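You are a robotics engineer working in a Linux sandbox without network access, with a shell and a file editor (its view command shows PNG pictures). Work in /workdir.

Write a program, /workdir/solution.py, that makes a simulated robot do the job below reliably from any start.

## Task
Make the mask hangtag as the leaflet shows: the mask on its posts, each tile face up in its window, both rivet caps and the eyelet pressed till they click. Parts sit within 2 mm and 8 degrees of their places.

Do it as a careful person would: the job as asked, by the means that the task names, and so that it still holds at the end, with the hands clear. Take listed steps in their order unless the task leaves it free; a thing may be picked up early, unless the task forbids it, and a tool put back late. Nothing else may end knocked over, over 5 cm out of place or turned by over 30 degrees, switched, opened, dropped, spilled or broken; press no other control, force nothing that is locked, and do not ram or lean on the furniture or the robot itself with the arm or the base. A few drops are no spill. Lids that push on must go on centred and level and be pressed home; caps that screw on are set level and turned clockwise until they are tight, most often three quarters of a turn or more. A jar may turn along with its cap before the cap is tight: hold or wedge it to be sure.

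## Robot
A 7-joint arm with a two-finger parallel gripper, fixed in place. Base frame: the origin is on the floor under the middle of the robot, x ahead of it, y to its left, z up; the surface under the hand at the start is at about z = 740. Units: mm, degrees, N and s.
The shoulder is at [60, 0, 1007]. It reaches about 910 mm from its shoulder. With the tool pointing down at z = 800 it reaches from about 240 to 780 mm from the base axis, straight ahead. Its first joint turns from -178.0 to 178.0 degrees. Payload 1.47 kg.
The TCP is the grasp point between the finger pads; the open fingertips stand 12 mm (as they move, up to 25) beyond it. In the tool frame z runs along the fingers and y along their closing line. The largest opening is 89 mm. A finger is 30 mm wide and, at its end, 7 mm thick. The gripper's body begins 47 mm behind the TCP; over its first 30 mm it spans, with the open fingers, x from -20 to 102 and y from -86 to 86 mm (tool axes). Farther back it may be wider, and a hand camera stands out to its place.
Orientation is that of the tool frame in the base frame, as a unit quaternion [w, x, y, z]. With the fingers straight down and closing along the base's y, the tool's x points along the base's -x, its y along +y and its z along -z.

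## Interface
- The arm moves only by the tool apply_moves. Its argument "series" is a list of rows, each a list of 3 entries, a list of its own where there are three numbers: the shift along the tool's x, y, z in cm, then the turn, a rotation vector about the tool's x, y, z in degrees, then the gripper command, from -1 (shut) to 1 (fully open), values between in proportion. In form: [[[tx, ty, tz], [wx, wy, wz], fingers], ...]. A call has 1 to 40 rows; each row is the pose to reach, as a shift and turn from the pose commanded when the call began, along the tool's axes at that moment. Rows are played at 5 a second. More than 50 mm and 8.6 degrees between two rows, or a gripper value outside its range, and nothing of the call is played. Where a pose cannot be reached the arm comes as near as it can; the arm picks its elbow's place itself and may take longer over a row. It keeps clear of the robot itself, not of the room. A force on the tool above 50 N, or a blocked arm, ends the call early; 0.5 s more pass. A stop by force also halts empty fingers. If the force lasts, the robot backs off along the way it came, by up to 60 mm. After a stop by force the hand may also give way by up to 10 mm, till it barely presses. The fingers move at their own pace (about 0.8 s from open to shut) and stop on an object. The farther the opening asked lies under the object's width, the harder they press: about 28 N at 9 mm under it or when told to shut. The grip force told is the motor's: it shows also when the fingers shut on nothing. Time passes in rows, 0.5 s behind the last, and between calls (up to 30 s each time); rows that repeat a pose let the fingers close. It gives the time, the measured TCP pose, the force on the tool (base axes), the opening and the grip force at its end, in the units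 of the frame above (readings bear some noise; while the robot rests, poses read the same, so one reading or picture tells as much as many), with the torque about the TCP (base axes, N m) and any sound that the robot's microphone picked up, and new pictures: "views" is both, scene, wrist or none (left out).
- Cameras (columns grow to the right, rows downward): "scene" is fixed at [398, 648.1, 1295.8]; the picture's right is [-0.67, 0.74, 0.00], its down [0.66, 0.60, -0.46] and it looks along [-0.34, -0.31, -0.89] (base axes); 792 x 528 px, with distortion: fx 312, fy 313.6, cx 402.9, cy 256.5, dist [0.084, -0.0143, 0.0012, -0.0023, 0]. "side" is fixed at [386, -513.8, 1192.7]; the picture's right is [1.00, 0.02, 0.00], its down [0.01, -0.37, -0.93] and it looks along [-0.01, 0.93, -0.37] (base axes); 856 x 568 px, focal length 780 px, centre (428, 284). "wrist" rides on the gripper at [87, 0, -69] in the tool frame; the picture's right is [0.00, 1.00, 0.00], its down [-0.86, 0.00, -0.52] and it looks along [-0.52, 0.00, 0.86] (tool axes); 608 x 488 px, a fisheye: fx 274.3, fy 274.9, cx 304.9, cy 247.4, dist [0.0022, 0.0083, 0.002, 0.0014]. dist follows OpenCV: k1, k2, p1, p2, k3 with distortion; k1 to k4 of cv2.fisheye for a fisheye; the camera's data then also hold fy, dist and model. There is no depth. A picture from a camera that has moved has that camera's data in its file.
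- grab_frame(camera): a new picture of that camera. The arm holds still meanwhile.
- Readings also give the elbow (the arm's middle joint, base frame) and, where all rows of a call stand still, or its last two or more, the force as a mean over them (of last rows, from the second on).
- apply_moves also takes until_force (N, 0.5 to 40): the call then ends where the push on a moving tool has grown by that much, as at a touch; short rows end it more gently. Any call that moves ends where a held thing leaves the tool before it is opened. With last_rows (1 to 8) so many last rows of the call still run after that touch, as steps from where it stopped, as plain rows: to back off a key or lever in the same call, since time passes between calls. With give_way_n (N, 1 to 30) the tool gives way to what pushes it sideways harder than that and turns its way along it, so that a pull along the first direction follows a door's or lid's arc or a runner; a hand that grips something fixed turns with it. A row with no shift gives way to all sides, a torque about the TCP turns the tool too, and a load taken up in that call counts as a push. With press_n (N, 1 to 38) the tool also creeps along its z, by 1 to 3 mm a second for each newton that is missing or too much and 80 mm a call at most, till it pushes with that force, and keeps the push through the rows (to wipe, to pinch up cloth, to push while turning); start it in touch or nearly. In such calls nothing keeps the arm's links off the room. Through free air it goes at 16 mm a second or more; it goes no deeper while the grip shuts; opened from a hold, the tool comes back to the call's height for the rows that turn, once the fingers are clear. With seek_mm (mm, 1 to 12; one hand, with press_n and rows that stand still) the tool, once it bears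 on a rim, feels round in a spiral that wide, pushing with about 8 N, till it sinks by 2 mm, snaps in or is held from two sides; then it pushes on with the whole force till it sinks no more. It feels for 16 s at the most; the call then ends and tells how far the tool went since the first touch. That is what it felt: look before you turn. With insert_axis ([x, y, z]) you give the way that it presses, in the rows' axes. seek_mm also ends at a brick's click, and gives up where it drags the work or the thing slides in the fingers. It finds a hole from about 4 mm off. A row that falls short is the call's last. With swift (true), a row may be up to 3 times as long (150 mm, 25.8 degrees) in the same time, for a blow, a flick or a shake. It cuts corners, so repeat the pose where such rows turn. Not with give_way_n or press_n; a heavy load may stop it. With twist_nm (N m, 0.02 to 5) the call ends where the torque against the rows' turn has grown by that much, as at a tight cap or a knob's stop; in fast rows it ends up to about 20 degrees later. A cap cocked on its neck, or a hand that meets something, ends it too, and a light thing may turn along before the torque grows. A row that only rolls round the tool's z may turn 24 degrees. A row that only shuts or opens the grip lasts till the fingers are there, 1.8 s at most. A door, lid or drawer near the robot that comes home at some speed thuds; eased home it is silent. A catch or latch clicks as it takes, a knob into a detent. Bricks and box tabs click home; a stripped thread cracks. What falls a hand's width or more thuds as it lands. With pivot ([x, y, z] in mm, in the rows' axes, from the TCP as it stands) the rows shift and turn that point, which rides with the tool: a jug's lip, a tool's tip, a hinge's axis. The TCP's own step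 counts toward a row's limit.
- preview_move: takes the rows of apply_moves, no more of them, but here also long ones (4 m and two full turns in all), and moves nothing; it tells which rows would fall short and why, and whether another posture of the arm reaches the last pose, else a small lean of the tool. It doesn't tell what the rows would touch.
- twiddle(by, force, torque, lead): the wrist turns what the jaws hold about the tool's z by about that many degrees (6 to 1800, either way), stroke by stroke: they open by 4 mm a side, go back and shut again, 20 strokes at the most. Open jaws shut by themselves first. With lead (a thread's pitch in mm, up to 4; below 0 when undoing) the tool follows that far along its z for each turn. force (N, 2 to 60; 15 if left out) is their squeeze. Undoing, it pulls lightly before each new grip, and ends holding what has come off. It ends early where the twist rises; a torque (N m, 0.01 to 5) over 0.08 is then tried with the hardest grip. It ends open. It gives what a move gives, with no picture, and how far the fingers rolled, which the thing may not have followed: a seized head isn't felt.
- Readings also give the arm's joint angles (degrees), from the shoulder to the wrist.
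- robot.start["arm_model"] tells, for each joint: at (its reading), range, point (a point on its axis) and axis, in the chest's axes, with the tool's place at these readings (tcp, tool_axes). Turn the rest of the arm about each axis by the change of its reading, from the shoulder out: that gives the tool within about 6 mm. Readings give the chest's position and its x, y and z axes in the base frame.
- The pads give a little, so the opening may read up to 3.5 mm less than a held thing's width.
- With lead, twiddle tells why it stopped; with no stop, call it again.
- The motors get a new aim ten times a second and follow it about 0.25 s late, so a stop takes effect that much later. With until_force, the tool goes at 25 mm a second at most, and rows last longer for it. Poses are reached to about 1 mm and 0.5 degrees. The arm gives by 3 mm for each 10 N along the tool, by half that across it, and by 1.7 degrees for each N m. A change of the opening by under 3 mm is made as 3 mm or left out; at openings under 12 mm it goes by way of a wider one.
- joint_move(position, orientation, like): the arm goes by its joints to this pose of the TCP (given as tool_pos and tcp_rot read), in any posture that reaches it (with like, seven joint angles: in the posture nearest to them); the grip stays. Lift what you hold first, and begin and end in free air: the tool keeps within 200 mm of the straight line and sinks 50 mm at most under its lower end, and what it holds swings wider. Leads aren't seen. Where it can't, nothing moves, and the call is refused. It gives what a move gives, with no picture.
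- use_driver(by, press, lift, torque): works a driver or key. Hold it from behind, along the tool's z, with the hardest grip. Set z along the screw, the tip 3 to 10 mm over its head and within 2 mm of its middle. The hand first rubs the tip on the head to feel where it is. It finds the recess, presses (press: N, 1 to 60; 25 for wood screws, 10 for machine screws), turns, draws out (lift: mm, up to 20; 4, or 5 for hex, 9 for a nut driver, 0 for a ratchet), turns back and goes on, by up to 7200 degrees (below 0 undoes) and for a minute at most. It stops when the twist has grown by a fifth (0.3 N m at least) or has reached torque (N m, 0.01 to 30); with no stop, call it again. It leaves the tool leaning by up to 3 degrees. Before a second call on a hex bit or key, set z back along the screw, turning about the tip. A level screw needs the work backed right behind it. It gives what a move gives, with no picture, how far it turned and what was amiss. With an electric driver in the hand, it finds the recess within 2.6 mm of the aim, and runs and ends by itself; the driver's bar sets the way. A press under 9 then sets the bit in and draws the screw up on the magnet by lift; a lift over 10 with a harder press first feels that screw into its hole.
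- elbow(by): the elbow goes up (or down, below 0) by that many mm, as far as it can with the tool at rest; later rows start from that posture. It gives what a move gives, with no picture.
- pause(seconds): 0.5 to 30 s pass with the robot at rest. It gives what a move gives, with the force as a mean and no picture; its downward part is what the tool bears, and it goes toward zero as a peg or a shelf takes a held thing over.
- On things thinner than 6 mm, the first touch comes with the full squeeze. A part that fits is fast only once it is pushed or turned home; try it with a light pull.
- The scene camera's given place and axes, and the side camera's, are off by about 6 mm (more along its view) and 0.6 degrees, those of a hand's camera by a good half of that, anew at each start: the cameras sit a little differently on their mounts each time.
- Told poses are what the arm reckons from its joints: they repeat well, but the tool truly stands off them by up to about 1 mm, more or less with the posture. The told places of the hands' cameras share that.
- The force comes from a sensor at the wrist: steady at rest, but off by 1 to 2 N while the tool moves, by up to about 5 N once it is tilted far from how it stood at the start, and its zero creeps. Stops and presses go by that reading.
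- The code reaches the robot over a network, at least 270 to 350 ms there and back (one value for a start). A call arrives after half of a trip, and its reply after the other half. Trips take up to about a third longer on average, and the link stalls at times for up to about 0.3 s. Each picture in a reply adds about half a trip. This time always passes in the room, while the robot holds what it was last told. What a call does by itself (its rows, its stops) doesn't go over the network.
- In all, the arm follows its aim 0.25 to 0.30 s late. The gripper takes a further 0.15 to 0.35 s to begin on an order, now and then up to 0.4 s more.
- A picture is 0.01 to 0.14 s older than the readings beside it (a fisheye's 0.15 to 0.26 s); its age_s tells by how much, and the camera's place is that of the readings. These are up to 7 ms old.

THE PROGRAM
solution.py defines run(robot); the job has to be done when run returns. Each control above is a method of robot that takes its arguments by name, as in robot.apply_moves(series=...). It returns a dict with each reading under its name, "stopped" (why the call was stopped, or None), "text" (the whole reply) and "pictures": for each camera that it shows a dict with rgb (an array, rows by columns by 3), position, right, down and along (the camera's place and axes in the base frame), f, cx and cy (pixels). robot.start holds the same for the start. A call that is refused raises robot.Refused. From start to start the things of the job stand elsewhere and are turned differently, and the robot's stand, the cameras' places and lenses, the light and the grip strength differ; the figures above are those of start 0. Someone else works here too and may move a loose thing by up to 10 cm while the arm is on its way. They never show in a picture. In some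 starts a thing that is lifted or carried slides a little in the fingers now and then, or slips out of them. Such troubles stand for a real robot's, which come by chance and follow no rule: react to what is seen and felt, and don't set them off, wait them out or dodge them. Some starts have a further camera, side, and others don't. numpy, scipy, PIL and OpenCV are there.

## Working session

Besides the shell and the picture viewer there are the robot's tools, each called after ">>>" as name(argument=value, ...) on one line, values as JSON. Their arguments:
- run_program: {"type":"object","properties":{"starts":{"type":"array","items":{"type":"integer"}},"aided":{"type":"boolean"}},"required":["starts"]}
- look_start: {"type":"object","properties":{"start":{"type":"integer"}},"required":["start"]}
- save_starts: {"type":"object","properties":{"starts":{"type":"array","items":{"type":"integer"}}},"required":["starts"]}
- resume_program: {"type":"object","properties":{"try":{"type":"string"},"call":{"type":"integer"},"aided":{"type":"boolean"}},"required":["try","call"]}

Start 0 reads:
time_s: 0.0
tool_pos: [153.0, 486.6, 998.5]
tcp_rot: [0.001, -0.002, 1.0, 0.0]
wrist_force: [0.0, 0.0, 0.0]
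wrist_torque: [0.0, 0.0, 0.0]
width: 88.8
gripper_force: 0.1
joint angles: [78.5, 3.8, 0.7, 107.2, -0.1, 69.0, -100.9]
elbow: [74.1, 70.1, 1296.0]
chest position: [0.0, 0.1, 1007.0]
chest axes: [[1.0, 0.0004, 0.0], [-0.0004, 1.0, 0.0], [0.0, 0.0, 1.0]]
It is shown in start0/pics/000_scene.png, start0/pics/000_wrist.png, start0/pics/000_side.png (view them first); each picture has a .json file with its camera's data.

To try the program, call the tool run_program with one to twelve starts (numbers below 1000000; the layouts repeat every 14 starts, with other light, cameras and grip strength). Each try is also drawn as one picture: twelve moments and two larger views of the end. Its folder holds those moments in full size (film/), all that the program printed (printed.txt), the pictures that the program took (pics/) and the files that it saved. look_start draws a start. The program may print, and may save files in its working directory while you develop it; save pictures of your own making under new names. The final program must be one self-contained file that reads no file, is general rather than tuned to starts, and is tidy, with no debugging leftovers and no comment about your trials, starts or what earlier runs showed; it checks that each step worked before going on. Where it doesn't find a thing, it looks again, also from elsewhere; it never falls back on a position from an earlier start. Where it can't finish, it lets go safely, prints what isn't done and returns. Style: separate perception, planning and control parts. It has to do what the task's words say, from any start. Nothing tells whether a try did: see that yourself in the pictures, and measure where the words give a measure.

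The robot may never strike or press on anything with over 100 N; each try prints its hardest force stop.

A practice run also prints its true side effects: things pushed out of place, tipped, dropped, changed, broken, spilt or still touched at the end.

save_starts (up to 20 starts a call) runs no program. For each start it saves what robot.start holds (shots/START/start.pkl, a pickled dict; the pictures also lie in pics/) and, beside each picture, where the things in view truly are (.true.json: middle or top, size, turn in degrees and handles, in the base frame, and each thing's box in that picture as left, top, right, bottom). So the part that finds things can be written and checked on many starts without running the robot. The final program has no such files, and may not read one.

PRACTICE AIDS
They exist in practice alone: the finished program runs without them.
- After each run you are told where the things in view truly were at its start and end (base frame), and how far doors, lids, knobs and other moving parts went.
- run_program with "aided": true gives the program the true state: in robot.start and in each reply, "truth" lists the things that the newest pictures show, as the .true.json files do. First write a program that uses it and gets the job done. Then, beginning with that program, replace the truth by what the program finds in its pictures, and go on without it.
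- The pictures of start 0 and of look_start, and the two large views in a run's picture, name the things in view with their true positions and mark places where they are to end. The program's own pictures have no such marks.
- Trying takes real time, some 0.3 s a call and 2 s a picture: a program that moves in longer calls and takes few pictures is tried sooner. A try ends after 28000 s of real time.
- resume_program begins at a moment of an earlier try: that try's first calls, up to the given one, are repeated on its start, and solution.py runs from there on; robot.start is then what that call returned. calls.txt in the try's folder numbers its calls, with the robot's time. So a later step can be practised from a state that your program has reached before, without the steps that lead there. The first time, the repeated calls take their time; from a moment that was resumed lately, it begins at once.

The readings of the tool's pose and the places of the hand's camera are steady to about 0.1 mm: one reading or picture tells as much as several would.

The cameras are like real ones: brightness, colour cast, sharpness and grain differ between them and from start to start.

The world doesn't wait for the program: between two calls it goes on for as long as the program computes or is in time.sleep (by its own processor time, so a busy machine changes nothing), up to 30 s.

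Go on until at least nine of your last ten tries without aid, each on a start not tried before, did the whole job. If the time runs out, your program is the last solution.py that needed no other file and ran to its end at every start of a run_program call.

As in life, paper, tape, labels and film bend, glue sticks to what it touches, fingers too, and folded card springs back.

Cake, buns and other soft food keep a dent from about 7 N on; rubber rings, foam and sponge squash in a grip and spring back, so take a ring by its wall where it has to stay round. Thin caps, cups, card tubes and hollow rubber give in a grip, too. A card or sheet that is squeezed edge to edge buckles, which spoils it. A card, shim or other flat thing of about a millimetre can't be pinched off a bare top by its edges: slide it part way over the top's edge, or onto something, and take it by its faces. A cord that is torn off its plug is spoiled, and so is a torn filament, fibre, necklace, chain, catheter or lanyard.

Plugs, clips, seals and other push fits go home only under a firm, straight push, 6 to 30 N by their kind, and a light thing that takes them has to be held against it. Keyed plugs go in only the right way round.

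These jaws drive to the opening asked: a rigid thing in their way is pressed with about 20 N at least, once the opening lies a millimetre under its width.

```bash
cd /workdir; ls -laR . | head -50; for f in start0/pics/*.json; do echo $f; cat $f; echo; done; nproc; free -g; python3 -c "import cv2, scipy, numpy; print(cv2.__version__, scipy.__version__, numpy.__version__)"
```

```text
.:
total 16
drwxr-xr-x  4 agent agent 4096 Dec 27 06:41 .
drwxr-xr-x 22 root  root  4096 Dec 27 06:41 ..
drwxr-xr-x  2 agent agent 4096 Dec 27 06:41 pics
drwxr-xr-x  3 agent agent 4096 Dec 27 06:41 start0

./pics:
total 8
drwxr-xr-x 2 agent agent 4096 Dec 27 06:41 .
drwxr-xr-x 4 agent agent 4096 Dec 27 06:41 ..

./start0:
total 12
drwxr-xr-x 3 agent agent 4096 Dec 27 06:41 .
drwxr-xr-x 4 agent agent 4096 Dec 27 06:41 ..
drwxr-xr-x 2 agent agent 4096 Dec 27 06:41 pics

./start0/pics:
total 1692
drwxr-xr-x 2 agent agent   4096 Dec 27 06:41 .
drwxr-xr-x 3 agent agent   4096 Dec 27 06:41 ..
-rw-r--r-- 1 agent agent    273 Jan  1  1970 000_scene.json
-rw-r--r-- 1 agent agent 630926 Jan  1  1970 000_scene.png
-rw-r--r-- 1 agent agent    196 Jan  1  1970 000_side.json
-rw-r--r-- 1 agent agent 666893 Jan  1  1970 000_side.png
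-rw-r--r-- 1 agent agent    266 Jan  1  1970 000_wrist.json
-rw-r--r-- 1 agent agent 406592 Jan  1  1970 000_wrist.png
start0/pics/000_scene.json
{"position": [398.0, 648.1, 1295.8], "right": [-0.6728, 0.7398, 0.0], "down": [0.655, 0.5957, -0.4648], "along": [-0.3439, -0.3127, -0.8854], "f": 312.0, "cx": 402.9, "cy": 256.5, "fy": 313.6, "dist": [0.084, -0.0143, 0.0012, -0.0023, 0], "model": "radial", "age_s": 0.085}
start0/pics/000_side.json
{"position": [386.0, -513.8, 1192.7], "right": [0.9999, 0.0157, 0.0], "down": [0.0058, -0.3718, -0.9283], "along": [-0.0146, 0.9282, -0.3718], "f": 780.3, "cx": 428.0, "cy": 284.0, "age_s": 0.071}
start0/pics/000_wrist.json
{"position": [66.3, 486.9, 1067.8], "right": [-0.0034, 1.0, 0.0013], "down": [0.8552, 0.0022, 0.5183], "along": [0.5183, 0.0029, -0.8552], "f": 274.3, "cx": 304.9, "cy": 247.4, "fy": 274.9, "dist": [0.0022, 0.0083, 0.002, 0.0014], "model": "fisheye", "age_s": 0.223}
2
               total        used        free      shared  buff/cache   available
Mem:               3           0           3           0           0           3
Swap:              0           0           0
4.12.0 1.16.1 2.3.5
```

View /workdir/start0/pics/000_scene.png

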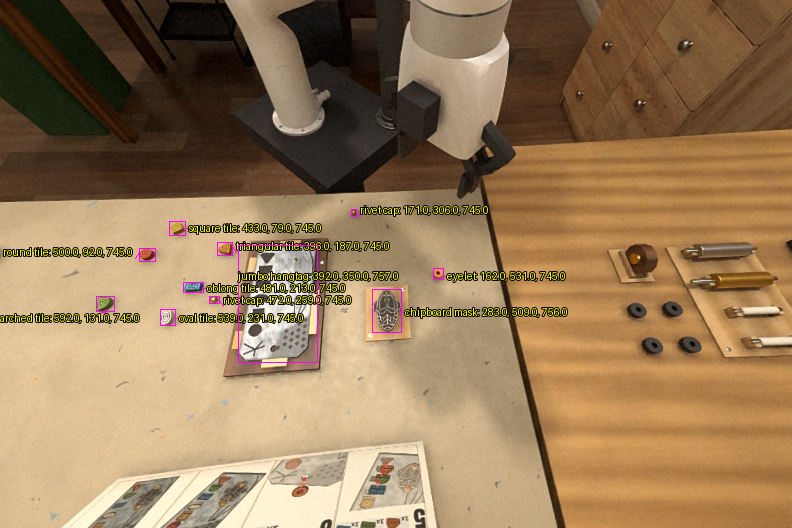

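View /workdir/start0/pics/000_wrist.png

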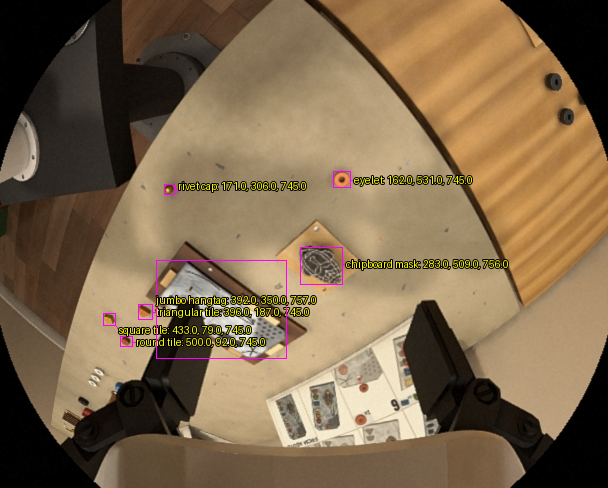

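View /workdir/start0/pics/000_side.png

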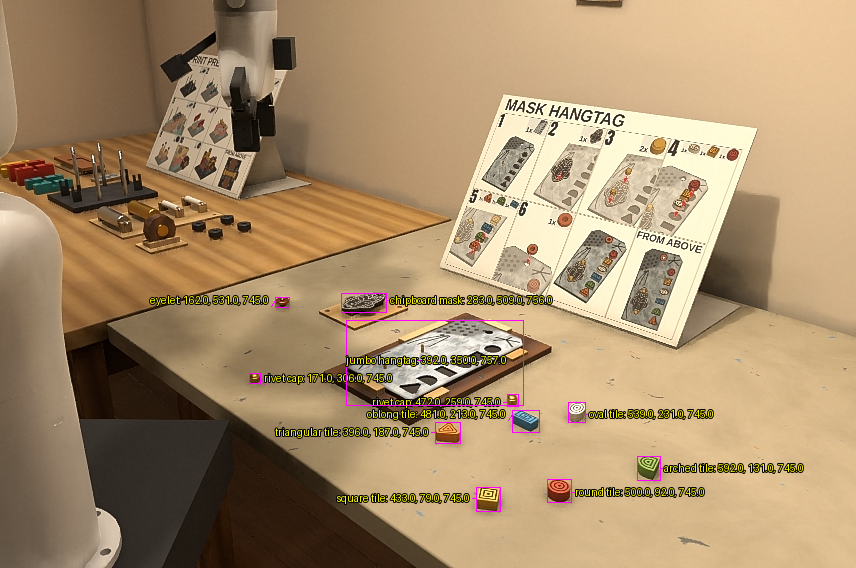

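>>> save_starts(starts=[0,1,2,3,4,5,6,7,8,9,10,11,12,13,14,15,16,17,18,19])

```text
shots/0: start.pkl, pics/000_scene.true.json, pics/000_wrist.true.json, pics/000_side.true.json
shots/1: start.pkl, pics/000_scene.true.json, pics/000_wrist.true.json, pics/000_side.true.json
shots/2: start.pkl, pics/000_scene.true.json, pics/000_wrist.true.json, pics/000_side.true.json
shots/3: start.pkl, pics/000_scene.true.json, pics/000_wrist.true.json, pics/000_side.true.json
shots/4: start.pkl, pics/000_scene.true.json, pics/000_wrist.true.json, pics/000_side.true.json
shots/5: start.pkl, pics/000_scene.true.json, pics/000_wrist.true.json, pics/000_side.true.json
shots/6: start.pkl, pics/000_scene.true.json, pics/000_wrist.true.json, pics/000_side.true.json
shots/7: start.pkl, pics/000_scene.true.json, pics/000_wrist.true.json, pics/000_side.true.json
shots/8: start.pkl, pics/000_scene.true.json, pics/000_wrist.true.json, pics/000_side.true.json
shots/9: start.pkl, pics/000_scene.true.json, pics/000_wrist.true.json, pics/000_side.true.json
shots/10: start.pkl, pics/000_scene.true.json, pics/000_wrist.true.json, pics/000_side.true.json
shots/11: start.pkl, pics/000_scene.true.json, pics/000_wrist.true.json, pics/000_side.true.json
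shots/12: start.pkl, pics/000_scene.true.json, pics/000_wrist.true.json, pics/000_side.true.json
shots/13: start.pkl, pics/000_scene.true.json, pics/000_wrist.true.json, pics/000_side.true.json
shots/14: start.pkl, pics/000_scene.true.json, pics/000_wrist.true.json, pics/000_side.true.json
shots/15: start.pkl, pics/000_scene.true.json, pics/000_wrist.true.json, pics/000_side.true.json
shots/16: start.pkl, pics/000_scene.true.json, pics/000_wrist.true.json, pics/000_side.true.json
shots/17: start.pkl, pics/000_scene.true.json, pics/000_wrist.true.json, pics/000_side.true.json
shots/18: start.pkl, pics/000_scene.true.json, pics/000_wrist.true.json, pics/000_side.true.json
shots/19: start.pkl, pics/000_scene.true.json, pics/000_wrist.true.json, pics/000_side.true.json
```

```bash
cd /workdir; ls -la shots/0 shots/0/pics; cat shots/0/pics/000_scene.true.json; echo; cat shots/0/pics/000_side.true.json | head -c 600; echo; python3 -c "
import pickle
d=pickle.load(open('shots/0/start.pkl','rb'))
for k,v in d.items():
    if k=='pictures':
        for c,p in v.items(): print(c,{a:(b if a!='rgb' else b.shape) for a,b in p.items()})
    else: print(k,v)
"
```

```text
shots/0:
total 3536
drwxr-xr-x  3 agent agent    4096 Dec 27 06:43 .
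drwxr-xr-x 22 agent agent    4096 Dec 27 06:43 ..
drwxr-xr-x  2 agent agent    4096 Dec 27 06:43 pics
-rw-r--r--  1 agent agent 3606538 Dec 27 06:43 start.pkl

shots/0/pics:
total 1740
drwxr-xr-x 2 agent agent   4096 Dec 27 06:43 .
drwxr-xr-x 3 agent agent   4096 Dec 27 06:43 ..
-rw-r--r-- 1 agent agent    273 Jan  1  1970 000_scene.json
-rw-r--r-- 1 agent agent 653566 Jan  1  1970 000_scene.png
-rw-r--r-- 1 agent agent   1889 Jan  1  1970 000_scene.true.json
-rw-r--r-- 1 agent agent    196 Jan  1  1970 000_side.json
-rw-r--r-- 1 agent agent 675831 Jan  1  1970 000_side.png
-rw-r--r-- 1 agent agent   1890 Jan  1  1970 000_side.true.json
-rw-r--r-- 1 agent agent    266 Jan  1  1970 000_wrist.json
-rw-r--r-- 1 agent agent 416027 Jan  1  1970 000_wrist.png
-rw-r--r-- 1 agent agent   1774 Jan  1  1970 000_wrist.true.json
{"time_s": 0.0, "things": [{"name": "chipboard mask", "centre": [283.0, 509.0, 756.0], "size": [51.0, 78.0, 4.0], "yaw": -45.0, "tilt": 0, "foot_top_z": [754.0, 758.0], "box": [372, 289, 401, 332]}, {"name": "round tile", "centre": [500.0, 92.0, 745.0], "size": [21.0, 21.0, 11.0], "yaw": 174.0, "tilt": 0, "foot_top_z": [740.0, 751.0], "box": [139, 248, 155, 261]}, {"name": "square tile", "centre": [433.0, 79.0, 745.0], "size": [19.0, 19.0, 11.0], "yaw": 79.0, "tilt": 0, "foot_top_z": [740.0, 751.0], "box": [169, 221, 185, 235]}, {"name": "oval tile", "centre": [539.0, 231.0, 745.0], "size": [27.0, 17.0, 11.0], "yaw": 63.0, "tilt": 0, "foot_top_z": [740.0, 751.0], "box": [160, 309, 175, 325]}, {"name": "oblong tile", "centre": [481.0, 213.0, 745.0], "size": [26.0, 14.0, 11.0], "yaw": 136.0, "tilt": 0, "foot_top_z": [740.0, 751.0], "box": [183, 282, 203, 292]}, {"name": "arched tile", "centre": [592.0, 131.0, 745.0], "size": [24.0, 18.0, 11.0], "yaw": 61.0, "tilt":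 0, "foot_top_z": [740.0, 751.0], "box": [96, 296, 114, 311]}, {"name": "triangular tile", "centre": [396.0, 187.0, 745.0], "size": [25.0, 22.0, 11.0], "yaw": 113.0, "tilt": 0, "foot_top_z": [740.0, 751.0], "box": [217, 242, 232, 255]}, {"name": "rivet cap", "centre": [472.0, 259.0, 745.0], "size": [12.0, 12.0, 10.0], "yaw": -121.0, "tilt": 0, "foot_top_z": [740.0, 750.0], "box": [209, 296, 219, 303]}, {"name": "rivet cap", "centre": [171.0, 306.0, 745.0], "size": [12.0, 12.0, 10.0], "yaw": 133.0, "tilt": 0, "foot_top_z": [740.0, 750.0], "box": [351, 209, 356, 216]}, {"name": "eyelet", "centre": [162.0, 531.0, 745.0], "size": [20.0, 20.0, 10.0], "yaw": 36.0, "tilt": 0, "foot_top_z": [740.0, 749.0], "box": [433, 268, 443, 279]}, {"name": "jumbo hangtag", "centre": [392.0, 350.0, 757.0], "size": [110.0, 210.0, 16.0], "yaw": -45.0, "tilt": 0, "foot_top_z": [749.0, 765.0], "box": [238, 245, 317, 362]}]}
{"time_s": 0.0, "things": [{"name": "chipboard mask", "centre": [283.0, 509.0, 756.0], "size": [51.0, 78.0, 4.0], "yaw": -45.0, "tilt": 0, "foot_top_z": [754.0, 758.0], "box": [341, 293, 386, 312]}, {"name": "round tile", "centre": [500.0, 92.0, 745.0], "size": [21.0, 21.0, 11.0], "yaw": 174.0, "tilt": 0, "foot_top_z": [740.0, 751.0], "box": [547, 479, 571, 502]}, {"name": "square tile", "centre": [433.0, 79.0, 745.0], "size": [19.0, 19.0, 11.0], "yaw": 79.0, "tilt": 0, "foot_top_z": [740.0, 751.0], "box": [476, 487, 500, 511]}, {"name": "oval tile", "centre": [539.0, 231.0, 745.0], "size": [2
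stopped None
text time_s: 0.0
tool_pos: [153.0, 486.6, 998.5]
tcp_rot: [0.001, -0.002, 1.0, 0.0]
wrist_force: [0.0, 0.0, 0.0]
wrist_torque: [0.0, 0.0, 0.0]
width: 88.8
gripper_force: 0.1
joint angles: [78.5, 3.8, 0.7, 107.2, -0.1, 69.0, -100.9]
elbow: [74.1, 70.1, 1296.0]
chest position: [0.0, 0.1, 1007.0]
chest axes: [[1.0, 0.0004, 0.0], [-0.0004, 1.0, 0.0], [0.0, 0.0, 1.0]]
time_s 0.0
tool_pos [153.0, 486.6, 998.5]
tcp_rot [0.001, -0.002, 1.0, 0.0]
wrist_force [0.0, 0.0, 0.0]
wrist_torque [0.0, 0.0, 0.0]
width 88.8
gripper_force 0.1
joint angles [78.5, 3.8, 0.7, 107.2, -0.1, 69.0, -100.9]
elbow [74.1, 70.1, 1296.0]
chest position [0.0, 0.1, 1007.0]
chest axes [[1.0, 0.0004, 0.0], [-0.0004, 1.0, 0.0], [0.0, 0.0, 1.0]]
scene {'position': array([ 398. ,  648.1, 1295.8]), 'right': array([-0.6728,  0.7398,  0.    ]), 'down': array([ 0.655 ,  0.5957, -0.4648]), 'along': array([-0.3439, -0.3127, -0.8854]), 'f': 312.0, 'cx': 402.9, 'cy': 256.5, 'fy': 313.6, 'dist': array([ 0.084 , -0.0143,  0.0012, -0.0023,  0.    ]), 'model': 'radial', 'age_s': 0.085, 'rgb': (528, 792, 3)}
wrist {'position': array([  66.3,  486.9, 1067.8]), 'right': array([-0.0034,  1.    ,  0.0013]), 'down': array([0.8552, 0.0022, 0.5183]), 'along': array([ 0.5183,  0.0029, -0.8552]), 'f': 274.3, 'cx': 304.9, 'cy': 247.4, 'fy': 274.9, 'dist': array([0.0022, 0.0083, 0.002 , 0.0014]), 'model': 'fisheye', 'age_s': 0.223, 'rgb': (488, 608, 3)}
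side {'position': array([ 386. , -513.8, 1192.7]), 'right': array([0.9999, 0.0157, 0.    ]), 'down': array([ 0.0058, -0.3718, -0.9283]), 'along': array([-0.0146,  0.9282, -0.3718]), 'f': 780.3, 'cx': 428.0, 'cy': 284.0, 'age_s': 0.071, 'rgb': (568, 856, 3)}
arm_model {'at': [78.5, 3.78, 0.71, 107.23, -0.13, 68.97, -100.88], 'range': [[-175.0, 175.0], [-116.0, 118.0], [-175.0, 175.0], [-3.0, 181.0], [-175.0, 175.0], [-95.0, 178.0], [-175.0, 175.0]], 'point': [[60.0, 0.0, 0.0], [60.0, 0.0, 0.0], [63.9, 18.9, 292.4], [73.7, 70.4, 288.9], [138.7, 411.8, 238.4], [138.7, 411.8, 238.4], [153.0, 486.5, 141.5]], 'axis': [[0.0, 0.0, 1.0], [-0.9799, 0.1993, 0.0], [0.0132, 0.0647, 0.9978], [-0.9823, 0.1872, 0.0008], [0.1745, 0.9171, -0.3586], [-0.9825, 0.1864, -0.0013], [0.0013, 0.0001, -1.0]], 'slides': [False, False, False, False, False, False, False], 'tcp': [153.2, 486.5, -8.3], 'tool_axes': [[-1.0, -0.0023, -0.0013], [-0.0023, 1.0, 0.0001], [0.0013, 0.0001, -1.0]]}
```

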